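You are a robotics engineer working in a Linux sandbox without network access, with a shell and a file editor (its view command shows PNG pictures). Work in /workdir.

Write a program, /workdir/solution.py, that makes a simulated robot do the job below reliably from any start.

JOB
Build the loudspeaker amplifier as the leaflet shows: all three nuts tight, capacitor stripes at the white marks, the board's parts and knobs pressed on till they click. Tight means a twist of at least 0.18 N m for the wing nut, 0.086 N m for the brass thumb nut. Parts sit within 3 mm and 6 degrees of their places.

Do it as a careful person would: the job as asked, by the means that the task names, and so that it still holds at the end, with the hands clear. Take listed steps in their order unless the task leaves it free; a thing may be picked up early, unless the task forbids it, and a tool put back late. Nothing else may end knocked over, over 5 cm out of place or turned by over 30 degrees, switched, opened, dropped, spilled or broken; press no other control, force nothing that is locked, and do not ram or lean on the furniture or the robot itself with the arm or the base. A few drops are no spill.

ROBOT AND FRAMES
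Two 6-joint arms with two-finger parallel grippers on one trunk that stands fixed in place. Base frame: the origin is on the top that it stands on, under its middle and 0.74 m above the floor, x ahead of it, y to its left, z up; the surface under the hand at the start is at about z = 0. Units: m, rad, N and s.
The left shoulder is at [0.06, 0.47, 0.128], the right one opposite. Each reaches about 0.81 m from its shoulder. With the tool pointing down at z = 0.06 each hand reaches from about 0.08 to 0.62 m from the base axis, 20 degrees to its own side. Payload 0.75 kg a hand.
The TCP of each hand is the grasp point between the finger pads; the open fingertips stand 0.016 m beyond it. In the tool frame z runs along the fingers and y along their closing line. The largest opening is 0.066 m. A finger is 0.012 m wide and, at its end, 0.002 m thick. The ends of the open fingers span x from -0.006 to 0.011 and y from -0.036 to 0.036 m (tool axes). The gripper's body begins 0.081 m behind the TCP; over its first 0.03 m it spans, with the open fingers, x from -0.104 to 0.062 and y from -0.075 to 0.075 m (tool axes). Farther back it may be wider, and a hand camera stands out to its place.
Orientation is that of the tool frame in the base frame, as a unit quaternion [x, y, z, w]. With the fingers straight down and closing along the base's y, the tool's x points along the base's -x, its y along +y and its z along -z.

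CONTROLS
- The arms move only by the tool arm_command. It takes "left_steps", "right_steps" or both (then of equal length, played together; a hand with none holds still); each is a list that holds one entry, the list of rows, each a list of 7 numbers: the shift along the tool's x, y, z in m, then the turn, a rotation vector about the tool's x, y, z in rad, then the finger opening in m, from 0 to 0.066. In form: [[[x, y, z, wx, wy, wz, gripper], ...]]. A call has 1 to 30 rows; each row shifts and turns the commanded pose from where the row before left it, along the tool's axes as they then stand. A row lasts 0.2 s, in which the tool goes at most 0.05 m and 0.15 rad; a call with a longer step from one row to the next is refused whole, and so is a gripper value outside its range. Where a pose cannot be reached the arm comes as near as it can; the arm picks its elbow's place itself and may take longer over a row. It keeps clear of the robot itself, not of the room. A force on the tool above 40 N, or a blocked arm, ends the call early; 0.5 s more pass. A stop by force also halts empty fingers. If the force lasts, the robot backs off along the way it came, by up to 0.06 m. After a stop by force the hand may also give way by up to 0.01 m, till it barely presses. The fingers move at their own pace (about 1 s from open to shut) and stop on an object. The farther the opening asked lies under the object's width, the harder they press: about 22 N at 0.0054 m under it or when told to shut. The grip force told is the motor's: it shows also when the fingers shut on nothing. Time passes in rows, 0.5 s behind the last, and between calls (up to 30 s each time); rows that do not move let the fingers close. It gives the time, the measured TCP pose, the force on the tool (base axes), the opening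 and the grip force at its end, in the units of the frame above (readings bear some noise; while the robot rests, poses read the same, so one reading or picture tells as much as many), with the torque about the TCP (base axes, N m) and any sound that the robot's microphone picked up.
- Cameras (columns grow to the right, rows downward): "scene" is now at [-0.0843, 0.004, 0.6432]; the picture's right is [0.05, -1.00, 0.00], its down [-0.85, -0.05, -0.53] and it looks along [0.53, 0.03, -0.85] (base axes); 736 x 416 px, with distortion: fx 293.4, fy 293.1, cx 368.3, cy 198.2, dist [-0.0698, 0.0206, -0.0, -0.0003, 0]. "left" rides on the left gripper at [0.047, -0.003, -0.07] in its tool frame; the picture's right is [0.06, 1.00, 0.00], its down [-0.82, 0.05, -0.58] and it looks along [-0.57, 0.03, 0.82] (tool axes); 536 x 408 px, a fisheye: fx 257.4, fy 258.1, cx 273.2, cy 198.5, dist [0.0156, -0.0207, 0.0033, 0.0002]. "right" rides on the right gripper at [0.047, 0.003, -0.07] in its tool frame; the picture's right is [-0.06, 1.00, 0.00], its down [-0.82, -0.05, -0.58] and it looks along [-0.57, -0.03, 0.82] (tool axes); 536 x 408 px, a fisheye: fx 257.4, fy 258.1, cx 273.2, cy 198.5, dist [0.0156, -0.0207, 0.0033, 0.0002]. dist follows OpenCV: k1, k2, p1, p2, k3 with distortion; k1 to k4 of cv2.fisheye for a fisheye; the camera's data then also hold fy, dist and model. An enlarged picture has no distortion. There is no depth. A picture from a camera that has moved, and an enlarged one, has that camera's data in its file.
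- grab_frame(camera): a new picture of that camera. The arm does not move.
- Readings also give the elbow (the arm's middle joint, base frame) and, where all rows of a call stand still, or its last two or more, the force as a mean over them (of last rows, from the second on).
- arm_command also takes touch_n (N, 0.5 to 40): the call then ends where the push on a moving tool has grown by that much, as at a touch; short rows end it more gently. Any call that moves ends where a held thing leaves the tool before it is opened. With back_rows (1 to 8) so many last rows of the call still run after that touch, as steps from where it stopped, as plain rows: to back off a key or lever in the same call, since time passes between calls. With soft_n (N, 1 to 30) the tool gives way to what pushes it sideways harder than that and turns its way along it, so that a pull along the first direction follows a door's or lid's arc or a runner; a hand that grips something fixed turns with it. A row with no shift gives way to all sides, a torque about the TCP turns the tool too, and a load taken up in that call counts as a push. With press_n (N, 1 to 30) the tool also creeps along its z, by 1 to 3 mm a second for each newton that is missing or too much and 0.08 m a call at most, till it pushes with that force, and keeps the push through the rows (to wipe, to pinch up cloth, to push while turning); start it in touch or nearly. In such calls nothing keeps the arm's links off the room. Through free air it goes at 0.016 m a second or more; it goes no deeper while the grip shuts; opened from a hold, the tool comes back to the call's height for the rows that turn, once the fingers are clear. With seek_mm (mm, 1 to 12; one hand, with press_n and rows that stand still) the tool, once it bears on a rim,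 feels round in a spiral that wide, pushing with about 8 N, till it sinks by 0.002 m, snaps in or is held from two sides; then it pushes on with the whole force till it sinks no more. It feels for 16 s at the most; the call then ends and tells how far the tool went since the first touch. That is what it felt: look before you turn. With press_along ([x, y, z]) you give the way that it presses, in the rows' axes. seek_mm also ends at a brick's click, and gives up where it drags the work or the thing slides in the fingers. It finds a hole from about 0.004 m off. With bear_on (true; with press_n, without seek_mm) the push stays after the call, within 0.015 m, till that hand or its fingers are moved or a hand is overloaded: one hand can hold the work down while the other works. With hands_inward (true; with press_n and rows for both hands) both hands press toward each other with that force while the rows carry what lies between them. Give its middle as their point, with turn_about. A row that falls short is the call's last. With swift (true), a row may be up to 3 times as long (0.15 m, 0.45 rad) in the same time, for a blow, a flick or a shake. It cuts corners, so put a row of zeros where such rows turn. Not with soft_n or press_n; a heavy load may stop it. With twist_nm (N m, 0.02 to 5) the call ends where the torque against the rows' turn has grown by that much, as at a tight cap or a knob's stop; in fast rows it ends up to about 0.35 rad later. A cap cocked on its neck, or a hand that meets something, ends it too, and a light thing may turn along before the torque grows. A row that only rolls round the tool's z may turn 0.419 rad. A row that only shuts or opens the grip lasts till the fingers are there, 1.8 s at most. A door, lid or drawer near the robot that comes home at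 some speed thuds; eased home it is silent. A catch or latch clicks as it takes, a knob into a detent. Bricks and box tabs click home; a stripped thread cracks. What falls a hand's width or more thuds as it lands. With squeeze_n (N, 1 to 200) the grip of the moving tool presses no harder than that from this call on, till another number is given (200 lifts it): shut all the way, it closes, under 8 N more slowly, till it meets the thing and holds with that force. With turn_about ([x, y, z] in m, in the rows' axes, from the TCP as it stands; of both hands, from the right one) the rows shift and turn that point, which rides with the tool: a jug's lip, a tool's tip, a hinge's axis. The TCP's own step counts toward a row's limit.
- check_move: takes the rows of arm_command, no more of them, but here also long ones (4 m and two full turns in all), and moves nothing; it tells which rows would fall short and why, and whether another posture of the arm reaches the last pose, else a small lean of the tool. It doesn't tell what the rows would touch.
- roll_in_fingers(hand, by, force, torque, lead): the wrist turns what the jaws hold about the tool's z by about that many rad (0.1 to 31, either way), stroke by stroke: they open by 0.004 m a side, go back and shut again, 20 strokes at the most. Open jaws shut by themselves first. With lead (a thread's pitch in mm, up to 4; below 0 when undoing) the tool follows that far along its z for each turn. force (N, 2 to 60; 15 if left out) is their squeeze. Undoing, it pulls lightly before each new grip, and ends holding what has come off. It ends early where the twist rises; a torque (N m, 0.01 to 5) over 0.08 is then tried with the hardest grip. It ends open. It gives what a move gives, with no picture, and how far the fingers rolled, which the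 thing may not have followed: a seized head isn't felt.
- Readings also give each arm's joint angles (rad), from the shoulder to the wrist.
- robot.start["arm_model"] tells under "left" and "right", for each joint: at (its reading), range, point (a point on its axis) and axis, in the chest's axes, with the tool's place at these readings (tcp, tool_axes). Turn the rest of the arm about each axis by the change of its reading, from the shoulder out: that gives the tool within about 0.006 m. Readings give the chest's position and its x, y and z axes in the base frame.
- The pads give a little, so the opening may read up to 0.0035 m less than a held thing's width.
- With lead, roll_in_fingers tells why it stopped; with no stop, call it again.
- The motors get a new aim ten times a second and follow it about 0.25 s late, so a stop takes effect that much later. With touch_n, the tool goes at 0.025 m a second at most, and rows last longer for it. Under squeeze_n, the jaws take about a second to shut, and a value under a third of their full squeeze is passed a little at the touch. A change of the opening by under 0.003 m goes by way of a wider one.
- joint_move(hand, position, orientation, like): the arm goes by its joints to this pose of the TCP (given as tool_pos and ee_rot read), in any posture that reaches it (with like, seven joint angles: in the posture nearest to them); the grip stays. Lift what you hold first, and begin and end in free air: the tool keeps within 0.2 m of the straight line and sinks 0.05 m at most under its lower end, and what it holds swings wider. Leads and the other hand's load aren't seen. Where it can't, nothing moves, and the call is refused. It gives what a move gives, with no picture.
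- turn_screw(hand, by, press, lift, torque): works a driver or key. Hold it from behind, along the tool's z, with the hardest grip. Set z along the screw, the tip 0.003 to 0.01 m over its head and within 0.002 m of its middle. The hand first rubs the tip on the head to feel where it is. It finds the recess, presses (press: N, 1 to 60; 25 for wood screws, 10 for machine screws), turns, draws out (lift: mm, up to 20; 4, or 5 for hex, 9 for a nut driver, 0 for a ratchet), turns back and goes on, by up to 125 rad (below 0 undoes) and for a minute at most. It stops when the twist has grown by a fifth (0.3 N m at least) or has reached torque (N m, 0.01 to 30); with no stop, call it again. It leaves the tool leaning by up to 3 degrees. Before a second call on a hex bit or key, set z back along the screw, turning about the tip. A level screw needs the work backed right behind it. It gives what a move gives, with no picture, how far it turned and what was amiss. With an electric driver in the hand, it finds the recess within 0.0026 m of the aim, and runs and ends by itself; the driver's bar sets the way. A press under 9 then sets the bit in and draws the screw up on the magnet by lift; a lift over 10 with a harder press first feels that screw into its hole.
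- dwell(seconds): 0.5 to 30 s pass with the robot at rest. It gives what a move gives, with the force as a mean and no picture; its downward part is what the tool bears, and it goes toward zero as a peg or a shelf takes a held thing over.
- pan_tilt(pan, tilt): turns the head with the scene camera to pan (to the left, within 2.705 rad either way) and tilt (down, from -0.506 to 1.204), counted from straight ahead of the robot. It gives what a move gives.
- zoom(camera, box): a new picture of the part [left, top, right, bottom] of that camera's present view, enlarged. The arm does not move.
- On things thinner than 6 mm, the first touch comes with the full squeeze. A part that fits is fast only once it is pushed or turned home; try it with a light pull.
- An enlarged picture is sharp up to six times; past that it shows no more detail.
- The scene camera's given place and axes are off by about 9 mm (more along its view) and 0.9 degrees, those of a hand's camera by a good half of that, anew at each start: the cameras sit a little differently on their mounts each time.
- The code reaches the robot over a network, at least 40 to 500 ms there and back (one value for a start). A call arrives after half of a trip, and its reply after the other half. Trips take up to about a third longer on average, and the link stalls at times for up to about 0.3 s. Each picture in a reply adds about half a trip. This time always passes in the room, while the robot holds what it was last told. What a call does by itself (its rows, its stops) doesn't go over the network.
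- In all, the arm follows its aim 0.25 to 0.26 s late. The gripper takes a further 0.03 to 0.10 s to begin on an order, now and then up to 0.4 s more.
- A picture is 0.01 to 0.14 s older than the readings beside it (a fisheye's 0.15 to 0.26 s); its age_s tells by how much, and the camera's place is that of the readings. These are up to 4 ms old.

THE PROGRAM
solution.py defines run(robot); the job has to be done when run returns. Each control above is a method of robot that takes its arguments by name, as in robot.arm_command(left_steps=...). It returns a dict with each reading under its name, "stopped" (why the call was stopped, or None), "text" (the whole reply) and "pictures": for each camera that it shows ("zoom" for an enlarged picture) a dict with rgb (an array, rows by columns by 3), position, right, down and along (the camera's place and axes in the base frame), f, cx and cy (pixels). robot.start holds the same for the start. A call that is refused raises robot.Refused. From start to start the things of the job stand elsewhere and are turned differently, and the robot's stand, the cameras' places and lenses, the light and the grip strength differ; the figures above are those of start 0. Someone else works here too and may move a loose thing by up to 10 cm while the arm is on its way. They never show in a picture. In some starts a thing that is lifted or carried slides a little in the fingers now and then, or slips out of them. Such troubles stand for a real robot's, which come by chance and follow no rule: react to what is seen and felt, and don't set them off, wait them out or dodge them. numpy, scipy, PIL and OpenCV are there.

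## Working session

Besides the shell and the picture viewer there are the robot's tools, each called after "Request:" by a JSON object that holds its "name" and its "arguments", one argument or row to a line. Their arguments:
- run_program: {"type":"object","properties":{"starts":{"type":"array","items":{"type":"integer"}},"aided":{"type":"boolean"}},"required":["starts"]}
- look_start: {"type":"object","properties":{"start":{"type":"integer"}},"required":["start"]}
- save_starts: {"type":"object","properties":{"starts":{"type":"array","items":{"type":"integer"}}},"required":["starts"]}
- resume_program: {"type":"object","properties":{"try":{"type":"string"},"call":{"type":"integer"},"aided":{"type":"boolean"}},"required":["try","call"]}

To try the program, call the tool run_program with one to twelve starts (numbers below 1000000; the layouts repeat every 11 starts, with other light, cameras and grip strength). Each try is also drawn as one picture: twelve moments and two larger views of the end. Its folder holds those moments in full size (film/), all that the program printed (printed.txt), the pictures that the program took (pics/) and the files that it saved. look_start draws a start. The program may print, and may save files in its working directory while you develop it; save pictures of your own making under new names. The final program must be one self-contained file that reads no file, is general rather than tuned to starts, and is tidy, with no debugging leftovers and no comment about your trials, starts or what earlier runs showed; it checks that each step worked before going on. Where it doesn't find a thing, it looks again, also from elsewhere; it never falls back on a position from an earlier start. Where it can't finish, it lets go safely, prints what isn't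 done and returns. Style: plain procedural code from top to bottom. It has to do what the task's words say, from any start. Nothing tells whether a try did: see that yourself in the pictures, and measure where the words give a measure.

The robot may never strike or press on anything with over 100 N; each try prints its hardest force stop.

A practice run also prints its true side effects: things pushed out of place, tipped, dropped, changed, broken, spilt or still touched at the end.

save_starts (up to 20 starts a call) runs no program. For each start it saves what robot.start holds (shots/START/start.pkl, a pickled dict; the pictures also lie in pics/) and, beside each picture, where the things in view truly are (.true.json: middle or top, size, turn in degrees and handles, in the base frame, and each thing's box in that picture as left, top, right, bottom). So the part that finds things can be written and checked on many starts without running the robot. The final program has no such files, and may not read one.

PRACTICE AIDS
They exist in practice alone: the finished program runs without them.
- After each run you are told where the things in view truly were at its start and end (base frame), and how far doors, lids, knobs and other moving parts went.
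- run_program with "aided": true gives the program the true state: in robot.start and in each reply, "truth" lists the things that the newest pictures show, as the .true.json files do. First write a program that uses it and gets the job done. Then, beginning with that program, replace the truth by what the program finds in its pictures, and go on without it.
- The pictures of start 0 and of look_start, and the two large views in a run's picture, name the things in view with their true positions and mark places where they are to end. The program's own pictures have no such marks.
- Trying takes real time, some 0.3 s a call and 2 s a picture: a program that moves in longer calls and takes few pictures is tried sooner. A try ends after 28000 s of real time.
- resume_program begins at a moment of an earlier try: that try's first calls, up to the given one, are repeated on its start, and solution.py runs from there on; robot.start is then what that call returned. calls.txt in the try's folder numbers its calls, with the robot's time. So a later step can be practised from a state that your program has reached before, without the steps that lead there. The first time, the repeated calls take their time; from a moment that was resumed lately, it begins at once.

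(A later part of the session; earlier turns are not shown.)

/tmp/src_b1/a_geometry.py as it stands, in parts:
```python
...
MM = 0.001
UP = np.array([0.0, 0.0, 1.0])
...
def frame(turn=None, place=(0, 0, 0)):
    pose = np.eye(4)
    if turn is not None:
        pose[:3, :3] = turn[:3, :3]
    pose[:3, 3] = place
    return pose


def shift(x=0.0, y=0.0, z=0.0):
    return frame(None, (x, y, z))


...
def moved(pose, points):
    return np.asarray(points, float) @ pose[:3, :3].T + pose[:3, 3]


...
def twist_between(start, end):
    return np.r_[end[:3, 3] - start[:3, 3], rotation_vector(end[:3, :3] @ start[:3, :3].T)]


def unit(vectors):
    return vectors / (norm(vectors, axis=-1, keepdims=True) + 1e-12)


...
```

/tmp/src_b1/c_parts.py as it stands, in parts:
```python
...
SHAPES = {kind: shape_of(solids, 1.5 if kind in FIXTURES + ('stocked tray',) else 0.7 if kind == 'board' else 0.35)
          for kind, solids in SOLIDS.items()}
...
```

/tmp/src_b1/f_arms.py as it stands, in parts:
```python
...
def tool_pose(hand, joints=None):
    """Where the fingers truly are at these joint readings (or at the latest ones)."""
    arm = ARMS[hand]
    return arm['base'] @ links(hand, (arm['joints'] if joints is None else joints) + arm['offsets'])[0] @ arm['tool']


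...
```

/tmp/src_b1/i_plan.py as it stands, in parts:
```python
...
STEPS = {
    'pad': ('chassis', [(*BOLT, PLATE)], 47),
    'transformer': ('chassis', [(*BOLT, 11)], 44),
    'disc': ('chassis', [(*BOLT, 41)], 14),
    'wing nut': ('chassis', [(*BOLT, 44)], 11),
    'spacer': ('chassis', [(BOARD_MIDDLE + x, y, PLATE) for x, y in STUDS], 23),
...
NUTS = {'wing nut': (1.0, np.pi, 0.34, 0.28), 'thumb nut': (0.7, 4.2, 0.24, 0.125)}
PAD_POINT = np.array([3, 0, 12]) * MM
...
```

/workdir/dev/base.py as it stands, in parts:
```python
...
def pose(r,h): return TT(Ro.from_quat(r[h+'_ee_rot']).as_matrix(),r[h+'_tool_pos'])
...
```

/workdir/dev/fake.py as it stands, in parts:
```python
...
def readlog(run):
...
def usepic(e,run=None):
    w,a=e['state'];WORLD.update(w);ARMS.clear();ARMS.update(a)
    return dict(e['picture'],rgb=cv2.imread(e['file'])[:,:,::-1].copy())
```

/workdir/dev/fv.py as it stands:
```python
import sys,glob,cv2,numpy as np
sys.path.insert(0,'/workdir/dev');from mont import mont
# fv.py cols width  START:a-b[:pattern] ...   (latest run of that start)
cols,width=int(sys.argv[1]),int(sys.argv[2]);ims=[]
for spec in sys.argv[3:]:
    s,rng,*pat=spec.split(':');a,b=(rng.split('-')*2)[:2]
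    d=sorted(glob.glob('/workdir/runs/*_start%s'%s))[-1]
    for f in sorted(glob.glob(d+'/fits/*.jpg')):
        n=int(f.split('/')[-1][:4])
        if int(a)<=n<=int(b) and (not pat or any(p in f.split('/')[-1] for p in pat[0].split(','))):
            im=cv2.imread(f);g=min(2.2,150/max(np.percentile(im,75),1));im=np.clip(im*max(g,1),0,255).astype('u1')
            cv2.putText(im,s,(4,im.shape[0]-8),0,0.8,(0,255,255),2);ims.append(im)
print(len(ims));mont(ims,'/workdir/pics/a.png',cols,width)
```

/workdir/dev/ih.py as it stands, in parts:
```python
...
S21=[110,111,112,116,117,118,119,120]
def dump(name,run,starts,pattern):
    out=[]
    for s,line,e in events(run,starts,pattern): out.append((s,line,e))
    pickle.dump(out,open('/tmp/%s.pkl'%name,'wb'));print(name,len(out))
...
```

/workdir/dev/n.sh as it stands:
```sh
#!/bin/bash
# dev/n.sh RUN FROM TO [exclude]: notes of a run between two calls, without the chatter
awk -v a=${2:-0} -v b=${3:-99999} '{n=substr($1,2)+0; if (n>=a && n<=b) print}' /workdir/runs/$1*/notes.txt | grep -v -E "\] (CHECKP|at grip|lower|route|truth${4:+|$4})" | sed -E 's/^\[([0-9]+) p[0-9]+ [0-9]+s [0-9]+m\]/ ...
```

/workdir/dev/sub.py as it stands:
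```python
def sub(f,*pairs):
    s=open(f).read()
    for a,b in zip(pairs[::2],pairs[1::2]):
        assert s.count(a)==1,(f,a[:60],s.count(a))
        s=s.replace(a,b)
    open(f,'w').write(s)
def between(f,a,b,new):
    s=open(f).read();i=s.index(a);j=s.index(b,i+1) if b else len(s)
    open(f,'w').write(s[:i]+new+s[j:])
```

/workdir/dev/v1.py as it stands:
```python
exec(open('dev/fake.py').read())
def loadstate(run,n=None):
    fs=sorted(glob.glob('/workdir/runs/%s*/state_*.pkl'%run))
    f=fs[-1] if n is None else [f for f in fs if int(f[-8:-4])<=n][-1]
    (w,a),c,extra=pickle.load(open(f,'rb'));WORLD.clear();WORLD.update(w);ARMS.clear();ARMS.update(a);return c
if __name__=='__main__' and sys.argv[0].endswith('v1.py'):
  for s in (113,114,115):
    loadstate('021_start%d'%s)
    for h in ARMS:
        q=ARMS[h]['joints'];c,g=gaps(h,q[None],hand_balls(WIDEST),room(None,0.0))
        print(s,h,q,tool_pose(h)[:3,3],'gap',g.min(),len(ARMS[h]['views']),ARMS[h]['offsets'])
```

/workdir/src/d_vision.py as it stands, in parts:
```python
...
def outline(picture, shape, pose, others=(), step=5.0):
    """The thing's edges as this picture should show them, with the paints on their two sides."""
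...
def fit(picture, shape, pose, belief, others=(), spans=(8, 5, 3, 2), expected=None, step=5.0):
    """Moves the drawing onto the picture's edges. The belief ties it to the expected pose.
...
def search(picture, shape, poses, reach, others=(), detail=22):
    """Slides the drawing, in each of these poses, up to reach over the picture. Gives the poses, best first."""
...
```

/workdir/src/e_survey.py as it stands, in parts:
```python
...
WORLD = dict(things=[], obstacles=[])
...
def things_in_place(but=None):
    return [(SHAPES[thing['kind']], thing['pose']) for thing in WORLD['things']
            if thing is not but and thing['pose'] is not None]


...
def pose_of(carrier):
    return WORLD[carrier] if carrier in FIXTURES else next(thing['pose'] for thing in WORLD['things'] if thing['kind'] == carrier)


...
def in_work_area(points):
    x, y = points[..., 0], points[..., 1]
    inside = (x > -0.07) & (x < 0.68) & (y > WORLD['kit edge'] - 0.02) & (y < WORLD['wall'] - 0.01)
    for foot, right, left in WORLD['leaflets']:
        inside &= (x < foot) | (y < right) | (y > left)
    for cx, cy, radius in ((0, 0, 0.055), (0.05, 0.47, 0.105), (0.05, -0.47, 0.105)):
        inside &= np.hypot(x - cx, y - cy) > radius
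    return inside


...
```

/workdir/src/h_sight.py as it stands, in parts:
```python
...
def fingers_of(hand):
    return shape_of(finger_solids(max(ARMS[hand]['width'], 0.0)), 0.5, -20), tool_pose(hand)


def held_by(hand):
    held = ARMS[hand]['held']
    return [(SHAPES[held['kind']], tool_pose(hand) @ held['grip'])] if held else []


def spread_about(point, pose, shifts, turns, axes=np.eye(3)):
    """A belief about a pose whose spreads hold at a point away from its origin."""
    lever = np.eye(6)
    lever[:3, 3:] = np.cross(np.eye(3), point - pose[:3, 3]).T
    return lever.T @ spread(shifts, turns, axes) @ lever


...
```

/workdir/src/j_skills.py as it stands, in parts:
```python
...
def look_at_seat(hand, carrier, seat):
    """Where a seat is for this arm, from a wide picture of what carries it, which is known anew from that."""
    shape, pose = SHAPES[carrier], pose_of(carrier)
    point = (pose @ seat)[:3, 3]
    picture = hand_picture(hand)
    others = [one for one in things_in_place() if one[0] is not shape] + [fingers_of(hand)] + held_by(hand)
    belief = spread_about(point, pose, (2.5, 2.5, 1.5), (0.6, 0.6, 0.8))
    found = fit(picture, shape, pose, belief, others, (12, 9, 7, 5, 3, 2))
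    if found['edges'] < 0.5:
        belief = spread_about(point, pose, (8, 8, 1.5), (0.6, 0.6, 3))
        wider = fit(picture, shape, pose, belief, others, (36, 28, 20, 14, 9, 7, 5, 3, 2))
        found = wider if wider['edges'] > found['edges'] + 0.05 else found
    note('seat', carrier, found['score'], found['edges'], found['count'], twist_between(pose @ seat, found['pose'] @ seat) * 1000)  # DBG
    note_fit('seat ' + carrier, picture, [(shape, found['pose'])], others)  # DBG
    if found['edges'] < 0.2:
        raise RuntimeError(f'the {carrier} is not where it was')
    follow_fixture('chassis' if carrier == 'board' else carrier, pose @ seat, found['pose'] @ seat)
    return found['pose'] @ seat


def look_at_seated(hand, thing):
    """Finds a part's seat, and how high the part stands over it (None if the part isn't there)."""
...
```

View /workdir/pics/a.png

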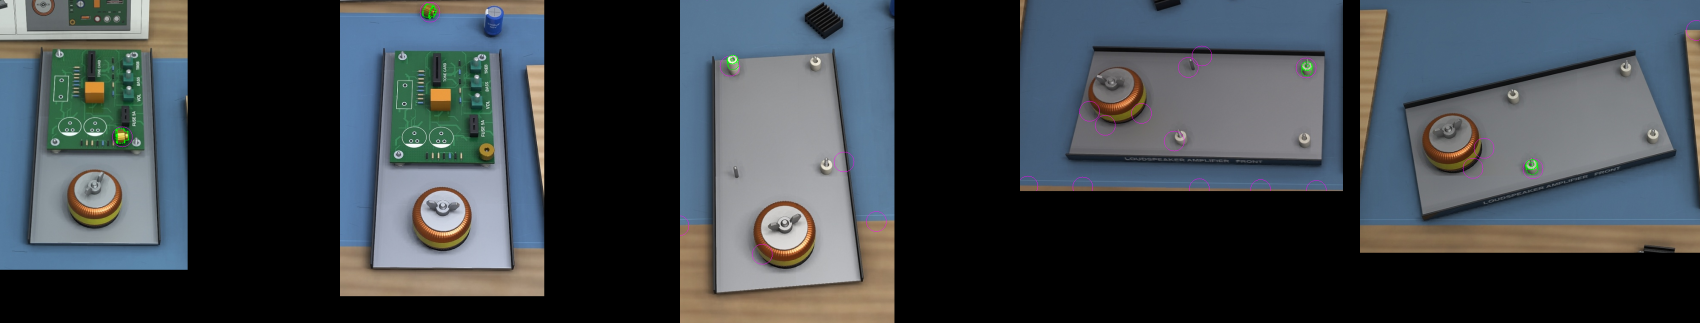

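```bash
cd /workdir && python3 - <<'E'
exec(open('dev/sub.py').read())
sub('src/e_survey.py',"inside &= (x < foot) | (y < right) | (y > left)","inside &= (x < foot) | (y < right - 0.6 * (x - foot)) | (y > left + 0.6 * (x - foot))")
E
cat dev/ih.py; cat dev/lk.py; python3 - <<'E'
import pickle
E=pickle.load(open('/tmp/seated.pkl','rb'));print(len(E),E[0][1])
E
```

```text
exec(open('dev/v1.py').read())
import re
def events(run,starts,pattern):
    """(start, note line, picture entry) for notes that match and follow a picture"""
    for s in starts:
        L=readlog('%s_start%d'%(run,s));P={e['n']:e for e in L if e['what']=='picture'};seen=set()
        for line in open(glob.glob('/workdir/runs/%s_start%d/notes.txt'%(run,s))[0]):
            n=int(line[1:].split()[0])
            if re.search(pattern,line) and n in P and n not in seen: seen.add(n);yield s,line,P[n]
S21=[110,111,112,116,117,118,119,120]
def dump(name,run,starts,pattern):
    out=[]
    for s,line,e in events(run,starts,pattern): out.append((s,line,e))
    pickle.dump(out,open('/tmp/%s.pkl'%name,'wb'));print(name,len(out))
if sys.argv[0].endswith('ih.py'):
    dump('inhand','021',S21,r'\] in hand');dump('looks','021',S21,r'\] look ');dump('seats','021',S21,r'\] seat ');dump('seated','021',S21,r'\] SEATED ')
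exec(open('dev/ih.py').read())
E=pickle.load(open('/tmp/looks.pkl','rb'));SE={(s,e['n']) for s,l,e in pickle.load(open('/tmp/seated.pkl','rb'))}
R={}
for s,line,e in E:
    m=re.search(r'\] look ([a-z ]+) ([0-9.e-]+) ',line);R.setdefault((m[1],(s,e['n']) in SE),[]).append((float(m[2]),s,e['n']))
for k,r in sorted(R.items(),key=lambda x:(x[0][1],x[0][0])):
    r.sort();print(k,len(r),'median %.2f'%r[len(r)//2][0],' '.join('%.2f@%d:%d'%x for x in r[:7]))
157 [105 p50 216s 8m] SEATED pad 0.871 [-0.16 -0.02 -0.59] 0.000589 False [('rubber pad', [0.285, -0.001, 0.01], [0.008, 0.011], -127.0, 0)]
```

```bash
cd /workdir && cat > dev/se1.py <<'E'
exec(open('dev/ih.py').read())
np.set_printoptions(precision=1,suppress=True)
E=pickle.load(open('/tmp/seated.pkl','rb'));R={}
for s,line,e in E:
    kind=re.search(r'SEATED ([a-z ]+) [0-9]',line)[1]
    pic=usepic(e);h=e['tag'];hand_picture=lambda *a:pic
    T=[t for t in WORLD['things'] if t['kind']==kind and t['seat'] is not None and not t['done']][0]
    seat=pose_of(STEPS[kind][0])@T['seat'];seat=T['pose'] if kind not in NUTS else frame(seat,T['pose'][:3,3])
    look_at_seat=lambda *a:seat;tru=lambda:'';NOTES.clear();_,hgt=look_at_seated(h,T);N=NOTES[-1]
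    R.setdefault((kind,T['fast']),[]).append((s,e['n'],N[2],N[3],hgt))
for k,r in R.items():
    z=np.array([x[3][2] for x in r]);print(k,len(r),'score %.2f z med %.1f sd %.1f'%(np.median([x[2] for x in r]),np.median(z),1.48*np.median(abs(z-np.median(z)))),' | '.join('%d:%d %.2f %s'%(x[0],x[1],x[2],x[3]) for x in r if x[4] is None or abs(x[3][2]-np.median(z))>2.2 or x[2]<0.25))
E
python3 dev/se1.py | cut -c1-900
```

```text
('pad', np.False_) 4 score 0.85 z med 0.6 sd 1.7 120:105 0.38 [-0.6 -0.8  2.9]
('transformer', np.True_) 8 score 0.51 z med -0.7 sd 1.0 118:135 0.51 [-0.2 -0.4  1.7]
('disc', np.False_) 2 score 0.76 z med 0.7 sd 1.7 
('wing nut', False) 8 score 0.47 z med 5.7 sd 0.4 
('wing nut', True) 8 score 0.36 z med -0.6 sd 1.2 110:364 0.33 [-2.3 -0.9 -4.2]
('spacer', np.True_) 30 score 0.47 z med 1.1 sd 0.8 116:503 0.23 [ 0.4 -0.7  9.8] | 118:454 0.33 [ 3.1 -1.6 -7.3] | 120:421 0.23 [ 4.4 -5.2 -4.3]
('spacer', np.False_) 54 score 0.20 z med 14.7 sd 2.2 110:473 0.53 [ 0.6 -1.3  5.6] | 112:439 0.61 [ 0.6 -0.4 -0.7] | 116:529 0.35 [ 0.2  0.3 -0.6] | 116:608 0.33 [ 0.6  1.8 10.5] | 116:639 0.28 [ 1.1 -1.1 18.9] | 116:665 0.24 [ 0.8 -0.6 12.6] | 116:694 0.16 [ 1.5 -0.3 15. ] | 116:720 0.07 [-7.4 -3.9 -1.8] | 116:747 0.23 [ 1.  -0.9 15.6] | 116:771 0.29 [ 1.  -1.2 18.1] | 116:795 0.27 [ 1.  -1.1 17.4] | 116:821 0.18 [ 0.8 -0.9 15.6] | 116:847 0.12 [ 1.3 -0.3 13.9] | 116:872 0.10 [ 1.4 -0.1 13.2] | 116:906 0.21 [ 1.5  0.  13.4] | 116:931 0.28 [ 0.9 -1.2 18.4] | 116:958 0.26 [ 1.  -1.1 17.2] | 116:982 0.28 [ 0.9 -1.2 17.5] | 116:1011 0.20 [ 0.3 -1.1 13.2] | 116:1039 0.17 [ 1.  -0.6 14. ] | 116:1064 0.30 [ 1.  -1.1 18.7] | 116:1089 0.19 [ 0.6 -0.7 14.1] | 116:1114 0.29 [ 1.  -1.1 17.5] | 116:1141 0.21 [ 1.1 -0.8 15.6] | 116:1169 0.13 [ 0.4 -0.9 13.4] | 116:1193 0.27 [ 0.9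 -1.1 17.7] | 116:12
('board', np.True_) 7 score 0.45 z med 0.1 sd 1.4 120:690 0.45 [-1.7 -0.1 -3. ]
('thumb nut', False) 14 score 0.25 z med 4.0 sd 1.0 110:606 0.02 [  3.4   2.6 -12.1] | 111:525 0.23 [0.4 0.1 3.5] | 112:495 0.24 [-0.3 -0.7  3.6] | 112:661 0.00 [  1.7   1.5 -16.8] | 118:506 0.21 [0.7 0.7 3.5] | 118:630 0.19 [-0.5  0.6  4.3] | 119:782 0.20 [-0.3 -0.5  5.2]
('thumb nut', True) 12 score 0.43 z med 0.8 sd 1.6 
('pad', np.True_) 4 score 0.82 z med -1.2 sd 0.6 116:102 0.86 [-0.4 -0.4  1.9]
('disc', np.True_) 6 score 0.78 z med 1.1 sd 1.2 
```

```bash
cd /workdir && cat > dev/se2.py <<'E'
exec(open('dev/ih.py').read())
E=pickle.load(open('/tmp/seated.pkl','rb'));want=[tuple(map(int,a.split(':'))) for a in sys.argv[1:]];ims=[]
def note_fit(tag,picture,things,others=()):
    im=np.ascontiguousarray(picture['rgb'][:,:,::-1])
    for (s,T),col in ((things[0],(0,255,0)),((things[0][0],seat),(255,0,255))):
        for p in outline(picture,s,T,others,8)['spot']: cv2.circle(im,tuple(int(v) for v in p*8),9,col,-1,cv2.LINE_AA,3)
    cv2.putText(im,TXT,(4,22),0,0.8,(0,255,255),2);ims.append(cv2.resize(im,(400,400),interpolation=cv2.INTER_AREA))
for s,line,e in E:
    if (s,e['n']) not in want: continue
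    kind=re.search(r'SEATED ([a-z ]+) [0-9]',line)[1];TXT='%d:%d'%(s,e['n'])
    pic=usepic(e);h=e['tag'];hand_picture=lambda *a:pic
    T=[t for t in WORLD['things'] if t['kind']==kind and t['seat'] is not None and not t['done']][0]
    seat=pose_of(STEPS[kind][0])@T['seat'];seat=T['pose'] if kind not in NUTS else frame(seat,T['pose'][:3,3])
    look_at_seat=lambda *a:seat;tru=lambda:'';NOTES.clear();look_at_seated(h,T);print(TXT,NOTES[-1][2:4])
while len(ims)%4: ims.append(ims[0]*0)
cv2.imwrite('pics/a.png',np.vstack([np.hstack(ims[i:i+4]) for i in range(0,len(ims),4)]))
E
python3 dev/se2.py 116:503 116:608 116:639 116:720 110:473 120:421 110:364 118:630
```

```text
110:364 (0.32735439859998017, array([-2.278, -0.949, -4.197]))
110:473 (0.5304849223064149, array([ 0.619, -1.277,  5.571]))
116:503 (0.23109706831803414, array([ 0.354, -0.671,  9.764]))
116:608 (0.32718976580220116, array([ 0.59 ,  1.766, 10.514]))
116:639 (0.2806206657277245, array([ 1.125, -1.111, 18.937]))
116:720 (0.06829443353800106, array([-7.351, -3.904, -1.846]))
118:630 (0.19269014877844526, array([-0.544,  0.61 ,  4.305]))
120:421 (0.23424898977023723, array([ 4.386, -5.223, -4.262]))
```

View /workdir/pics/a.png

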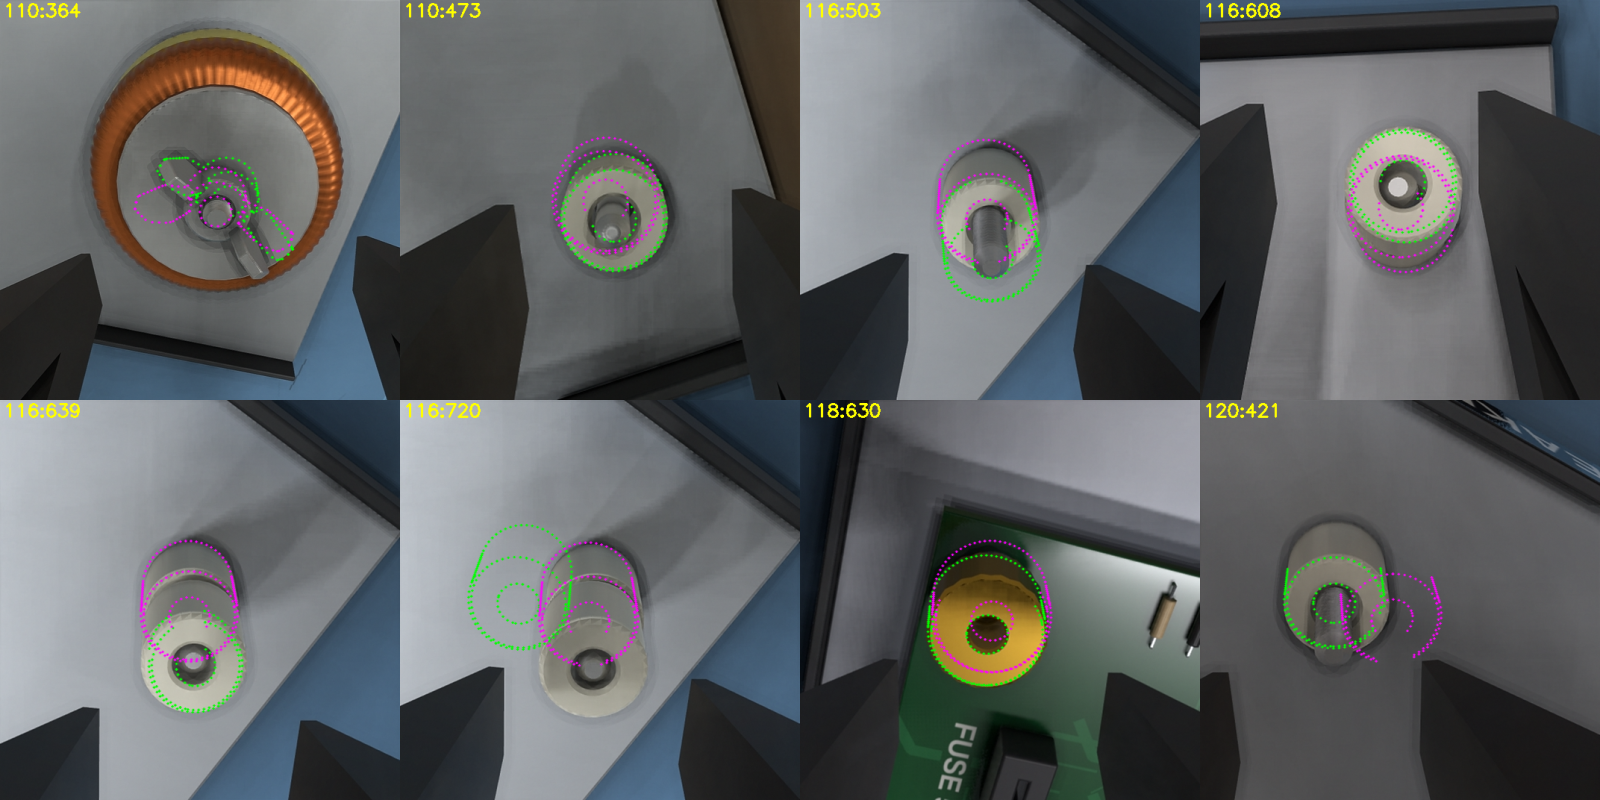

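```bash
cd /workdir && dev/n.sh 021_start120 400 422 "route\|lower\|truth" | cut -c1-170; python3 - <<'E'
import pickle,re,numpy as np
E=pickle.load(open('/tmp/seats.pkl','rb'));R={}
for s,l,e in E:
    m=re.search(r'seat ([a-z ]+) (\S+) (\S+) (\d+) \[(.*)\]',l);v=np.array(m[5].split(),float)
    R.setdefault(m[1],[]).append((s,e['n'],float(m[3]),int(m[4]),v))
for k,r in R.items():
    print(k,len(r),'edges med %.2f'%np.median([x[2] for x in r]),'count',np.percentile([x[3] for x in r],[0,10,50]),'shift pct',np.percentile([np.hypot(*x[4][:2]) for x in r],[50,90,97]).round(1))
    print('  ',' | '.join('%d:%d e%.2f n%d %s'%(x[0],x[1],x[2],x[3],x[4][[0,1,2,5]].round(0)) for x in r if np.hypot(*x[4][:2])>3.6 or x[2]<0.33))
E
python3 dev/fv.py 3 1600 120:400-421:seat
```

```text
401 in hand spacer 0.377 164 [0.9 0. 0.01 0.92 -0.37 0.02] False
401 in hand spacer 0.456 163 [1.7 0.01 -2. 27.47 -41.97 22.6 ] False
403 in hand spacer 0.298 165 [0.87 0.05 0.01 0.8 -0.49 0.02] False
403 in hand spacer 0.301 166 [0.99 0.02 -0.27 3.9 -4.47 0.63] False
404 seat chassis 0.664 0.698 303 [-0.03 0.7 -0.73 1.8 -6.1 -1.33]
411 offered [0.33 -0.26 24.04 -10.36 -5.15 1.78]
413 sink 18.6 17.5
413 sunk [0.1 -0.64 18.62]
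414 sink 11.1 9.62
415 sink 6.81 3.62
416 sink 0.112 -2
420 seat chassis 0.616 0.66 583 [-0.96 7.66 -5.03 11.33 -38.43 -0.08]
421 look spacer 0.332 0.945 [2.71 -6.74 0.42 -3.87 28.24 90.9 ]
421 SEATED spacer 0.332 [4.32 -5.22 -4.81] 0.0152 True [('white spacer', [0.337, 0.086, 0.014], [0.008, 0.02], 25.0, 0), ('white spacer', [0.374, -0.0
421 TROUBLE spacer the spacer has not stayed on its seat
chassis 254 edges med 0.77 count [ 98.  153.3 227.5] shift pct [0.3 1.  1.8]
   118:438 e0.79 n511 [ -4.  -4.   2. -10.] | 118:457 e0.83 n510 [ 4.  2. -0.  4.] | 120:420 e0.66 n583 [-1.  8. -5. -0.]
board 121 edges med 0.68 count [164. 246. 355.] shift pct [0.3 1.5 3.3]
   117:574 e0.61 n173 [ -4.  -1.   1. -16.] | 118:940 e0.55 n445 [-2. -4.  1. 23.] | 118:1309 e0.55 n400 [-2. -3.  1. 23.] | 120:703 e0.69 n260 [-4.  2.  2. -2.]
small tray 34 edges med 0.97 count [158.  186.8 301. ] shift pct [0.4 1.2 1.7]
   
2
```

View /workdir/pics/a.png

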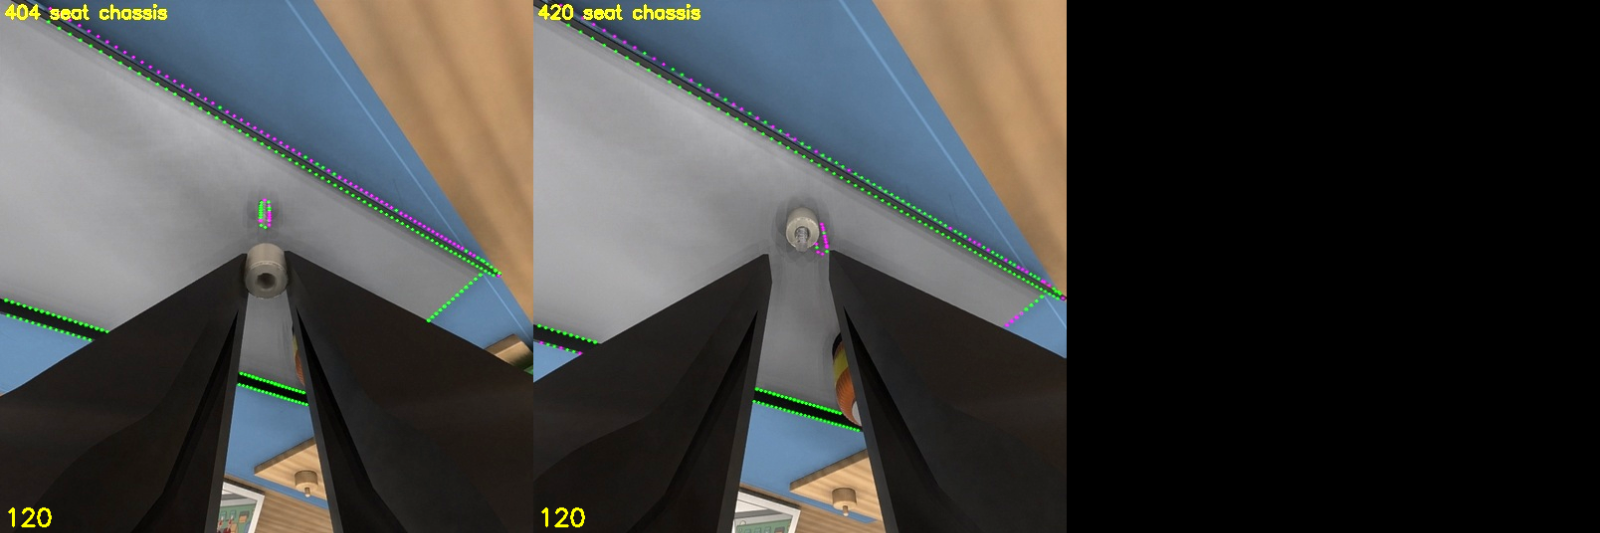

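```bash
cd /workdir && cat > dev/st1.py <<'E'
exec(open('dev/ih.py').read())
np.set_printoptions(precision=1,suppress=True)
E=pickle.load(open('/tmp/seats.pkl','rb'));part=int(sys.argv[1]);out=[]
V=[((2.5,2.5,1.5),(0.6,0.6,0.8)),((1.5,1.5,0.7),(0.15,0.15,0.5)),((1,1,0.4),(0.07,0.07,0.3))]
for i,(s,line,e) in enumerate(E):
    if i%2!=part or s==116 and e['n']>900: continue
    carrier=re.search(r'seat ([a-z ]+) ',line)[1]
    if carrier=='small tray': continue
    pic=usepic(e);h=e['tag'];shape,pose=SHAPES[carrier],pose_of(carrier);tip=moved(tool_pose(h),PAD_POINT)
    seats=[shift(*np.array(p)*MM) for k in STEPS if STEPS[k][0]==carrier for p in STEPS[k][1]];seat=min(seats,key=lambda x:norm((pose@x)[:2,3]-tip[:2]))
    point=(pose@seat)[:3,3];others=[one for one in things_in_place() if one[0] is not shape]+[fingers_of(h)]+held_by(h);r=[]
    for a,b in V:
        f=fit(pic,shape,pose,spread_about(point,pose,a,b),others,(12,9,7,5,3,2));r.append(np.r_[f['edges'],twist_between(pose@seat,f['pose']@seat)*1000])
    out.append((s,e['n'],carrier,np.array(r)))
pickle.dump(out,open('/tmp/st1_%d.pkl'%part,'wb'))
E
export OMP_NUM_THREADS=1 OPENBLAS_NUM_THREADS=1; (python3 dev/st1.py 0 & python3 dev/st1.py 1; wait) 2>&1 | tail -5
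cat > /tmp/x.py <<'E'
import pickle,numpy as np
np.set_printoptions(precision=2,suppress=True,linewidth=150)
O=sum([pickle.load(open('/tmp/st1_%d.pkl'%p,'rb')) for p in (0,1)],[])
for c in ('chassis','board'):
    A=np.array([o[3] for o in O if o[2]==c]);print(c,len(A))
    for v in range(A.shape[1]): print('  edges',np.percentile(A[:,v,0],[2,10,50]),'rms',np.sqrt((A[:,v,1:]**2).mean(0)),'mean z %.2f'%A[:,v,3].mean(),'lat pct',np.percentile(np.hypot(A[:,v,1],A[:,v,2]),[50,90,97,100]),'diff to 0',np.percentile(np.hypot(*(A[:,v,1:3]-A[:,0,1:3]).T),[50,90,97]))
    for o in O:
        if o[2]==c and np.hypot(*o[3][:,1:3].T).max()>3.2: print('   ',o[0],o[1],' | '.join('%.2f %s'%(r[0],r[[1,2,3,6]].round(1)) for r in o[3]))
E
python3 /tmp/x.py
```

```text
chassis 177
  edges [0.58 0.68 0.81] rms [0.63 0.85 0.73 3.68 4.54 2.37] mean z -0.28 lat pct [0.35 1.3  2.11 7.71] diff to 0 [0. 0. 0.]
  edges [0.58 0.67 0.8 ] rms [0.52 0.57 0.38 0.9  0.67 2.  ] mean z -0.09 lat pct [0.36 1.05 2.16 4.04] diff to 0 [0.09 0.4  1.18]
  edges [0.58 0.67 0.8 ] rms [0.53 0.56 0.3  0.3  0.19 1.81] mean z -0.05 lat pct [0.35 1.03 2.18 4.06] diff to 0 [0.11 0.63 1.34]
    118 438 0.79 [ -4.2  -4.1   2.3 -10. ] | 0.79 [ 0.  -2.5  0.1 -2.9] | 0.79 [ 0.1 -2.4 -0.  -3.1]
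    118 457 0.82 [ 3.7  1.7 -0.1  3.5] | 0.82 [ 3.7  1.7 -0.1  3.6] | 0.82 [ 3.7  1.8 -0.1  3.6]
    120 420 0.63 [-1.   7.7 -5.  -0.1] | 0.65 [ 0.1 -0.3  0.2  0.3] | 0.66 [ 0.1 -0.6  0.3  0.2]
board 121
  edges [0.48 0.55 0.67] rms [0.73 0.76 1.54 3.3  2.94 4.55] mean z 1.34 lat pct [0.34 1.51 3.35 4.15] diff to 0 [0. 0. 0.]
  edges [0.48 0.55 0.67] rms [0.72 0.76 1.38 1.07 0.88 4.47] mean z 1.21 lat pct [0.37 1.46 3.32 4.19] diff to 0 [0.05 0.12 0.17]
  edges [0.47 0.53 0.65] rms [0.75 0.74 1.01 0.48 0.42 4.03] mean z 0.90 lat pct [0.42 1.25 3.11 4.63] diff to 0 [0.1  0.41 0.55]
    120 703 0.70 [-3.7  1.8  1.8 -1.7] | 0.69 [-3.7  1.9  1.9 -0.4] | 0.65 [-4.3  1.8  1.1 -2.7]
    117 574 0.62 [ -3.5  -1.1   0.5 -16.5] | 0.64 [ -3.5  -1.1   0.6 -16. ] | 0.60 [ -3.1  -1.    0.3 -10.1]
    118 940 0.55 [-1.9 -3.5  1.  22.8] | 0.55 [-1.9 -3.5  0.9 22.6] | 0.55 [-1.8 -3.6  0.8 21.7]
    118 1309 0.55 [-1.8 -3.3  0.8 22.8] | 0.55 [-1.7 -3.3  0.8 22.6] | 0.55 [-1.7 -3.4  0.7 21.7]
```

```bash
cd /workdir && python3 - <<'E'
exec(open('dev/sub.py').read())
sub('src/j_skills.py',"belief = spread_about(point, pose, (2.5, 2.5, 1.5), (0.6, 0.6, 0.8))","belief = spread_about(point, pose, (1.5, 1.5, 0.7), (0.15, 0.15, 0.5))",
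"belief = spread_about(point, pose, (8, 8, 1.5), (0.6, 0.6, 3))","belief = spread_about(point, pose, (8, 8, 0.7), (0.15, 0.15, 3))")
E
cat > dev/of1.py <<'E'
exec(open('dev/ih.py').read())
np.set_printoptions(precision=1,suppress=True)
R={}
for s in S21:
    L=readlog('021_start%d'%s);C={e['n']:e for e in L if e['what']=='call'};P=[e for e in L if e['what']=='picture'];kind=None;last=None
    def flush():
        if last: R.setdefault(last[0],[]).append(last[1])
    for line in open(glob.glob('/workdir/runs/021_start%d/notes.txt'%s)[0]):
        n=int(line[1:].split()[0]);m=re.search(r'MOVE ([a-z ]+) (left|right) \S+ (seat|rest)',line)
        if m: flush();last=None;kind,h,to=m[1],m[2],m[3]
        if 'FUMBLE' in line or 'TROUBLE' in line: last=None
        m=re.search(r'\] (sunk|sought|pressed)[^[]*\[(.*)\]',line)
        if m and to=='seat' and not (s==116 and n>600) and not (kind=='fuse' and s in (111,118,120)):
            v=np.array(m[2].split(),float);p=[e for e in P if e['n']<=n][-1];ch=p['state'][0]['chassis'];T=C[n]['tools'][h]
            w=ch[:3,:3]@[v[0],v[1],0];ax=unit(T[:3,1]*[1,1,0]);last=(kind,np.r_[w@np.cross(ax,-UP),w@ax,v[2],m[1]=='sought'])
    flush()
for k,r in R.items():
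    r=np.array(r);print('%-11s n%2d tool x %.2f +- %.2f   y %.2f +- %.2f  z %.1f +- %.1f'%(k,len(r),*[f(r[:,i]) for i in range(3) for f in (np.median,np.std)]),'x:',r[:8,0])
E
python3 dev/of1.py
```

```text
pad         n 8 tool x -0.13 +- 0.26   y 0.41 +- 0.32  z 41.6 +- 0.9 x: [-0.   0.1 -0.5 -0.1 -0.2 -0.7 -0.3 -0. ]
transformer n 8 tool x 0.20 +- 0.51   y 0.30 +- 0.57  z 37.9 +- 18.8 x: [ 0.2  0.1  0.3  0.2 -0.8  0.8 -0.1  1. ]
disc        n 8 tool x -0.02 +- 0.41   y 0.14 +- 0.55  z 8.9 +- 2.6 x: [-0.  -0.2 -0.3  0.8 -0.7  0.1 -0.   0. ]
wing nut    n 8 tool x -0.01 +- 1.81   y -0.41 +- 0.66  z 6.6 +- 2.6 x: [-0.1  0.6 -1.2  0.1  0.7 -0.1  5.1 -0.7]
spacer      n33 tool x -0.02 +- 1.03   y -0.00 +- 1.10  z 15.2 +- 7.2 x: [ 0.1 -0.4  0.  -0.   0.1 -0.1 -0.1 -0.4]
board       n 7 tool x 0.10 +- 0.95   y -0.41 +- 0.87  z 4.5 +- 2.6 x: [ 0.7  0.1  0.6 -0.1 -0.6 -0.1  2.6]
thumb nut   n12 tool x 0.09 +- 0.82   y -0.79 +- 0.73  z 3.8 +- 0.9 x: [ 2.  -0.3 -0.4 -0.3 -0.7  0.4  0.1  1.7]
capacitor   n14 tool x 0.01 +- 0.60   y 0.08 +- 0.37  z 0.2 +- 0.9 x: [-1.1 -0.3 -1.1  0.7  0.3  0.7  0.5  0.5]
sink        n 7 tool x -0.24 +- 0.81   y 0.12 +- 0.50  z -0.0 +- 0.6 x: [-0.6  0.3 -0.9 -2.   0.7 -0.1 -0.2]
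card        n 7 tool x 0.71 +- 0.63   y 0.82 +- 0.66  z -0.7 +- 0.7 x: [1.1 0.1 1.  0.7 0.4 2.2 0.5]
fuse        n 4 tool x -0.47 +- 1.03   y -0.05 +- 0.58  z -0.6 +- 0.6 x: [-2.2 -0.2 -0.8  0.5]
red knob    n 4 tool x -0.64 +- 0.51   y 0.15 +- 0.47  z -0.6 +- 0.3 x: [-1.  -0.5  0.4 -0.7]
black knob  n 8 tool x 0.04 +- 0.70   y 0.29 +- 0.57  z -0.9 +- 0.5 x: [-1.2 -1.1  0.1 -0.5  0.5  0.   0.5  0.8]
```

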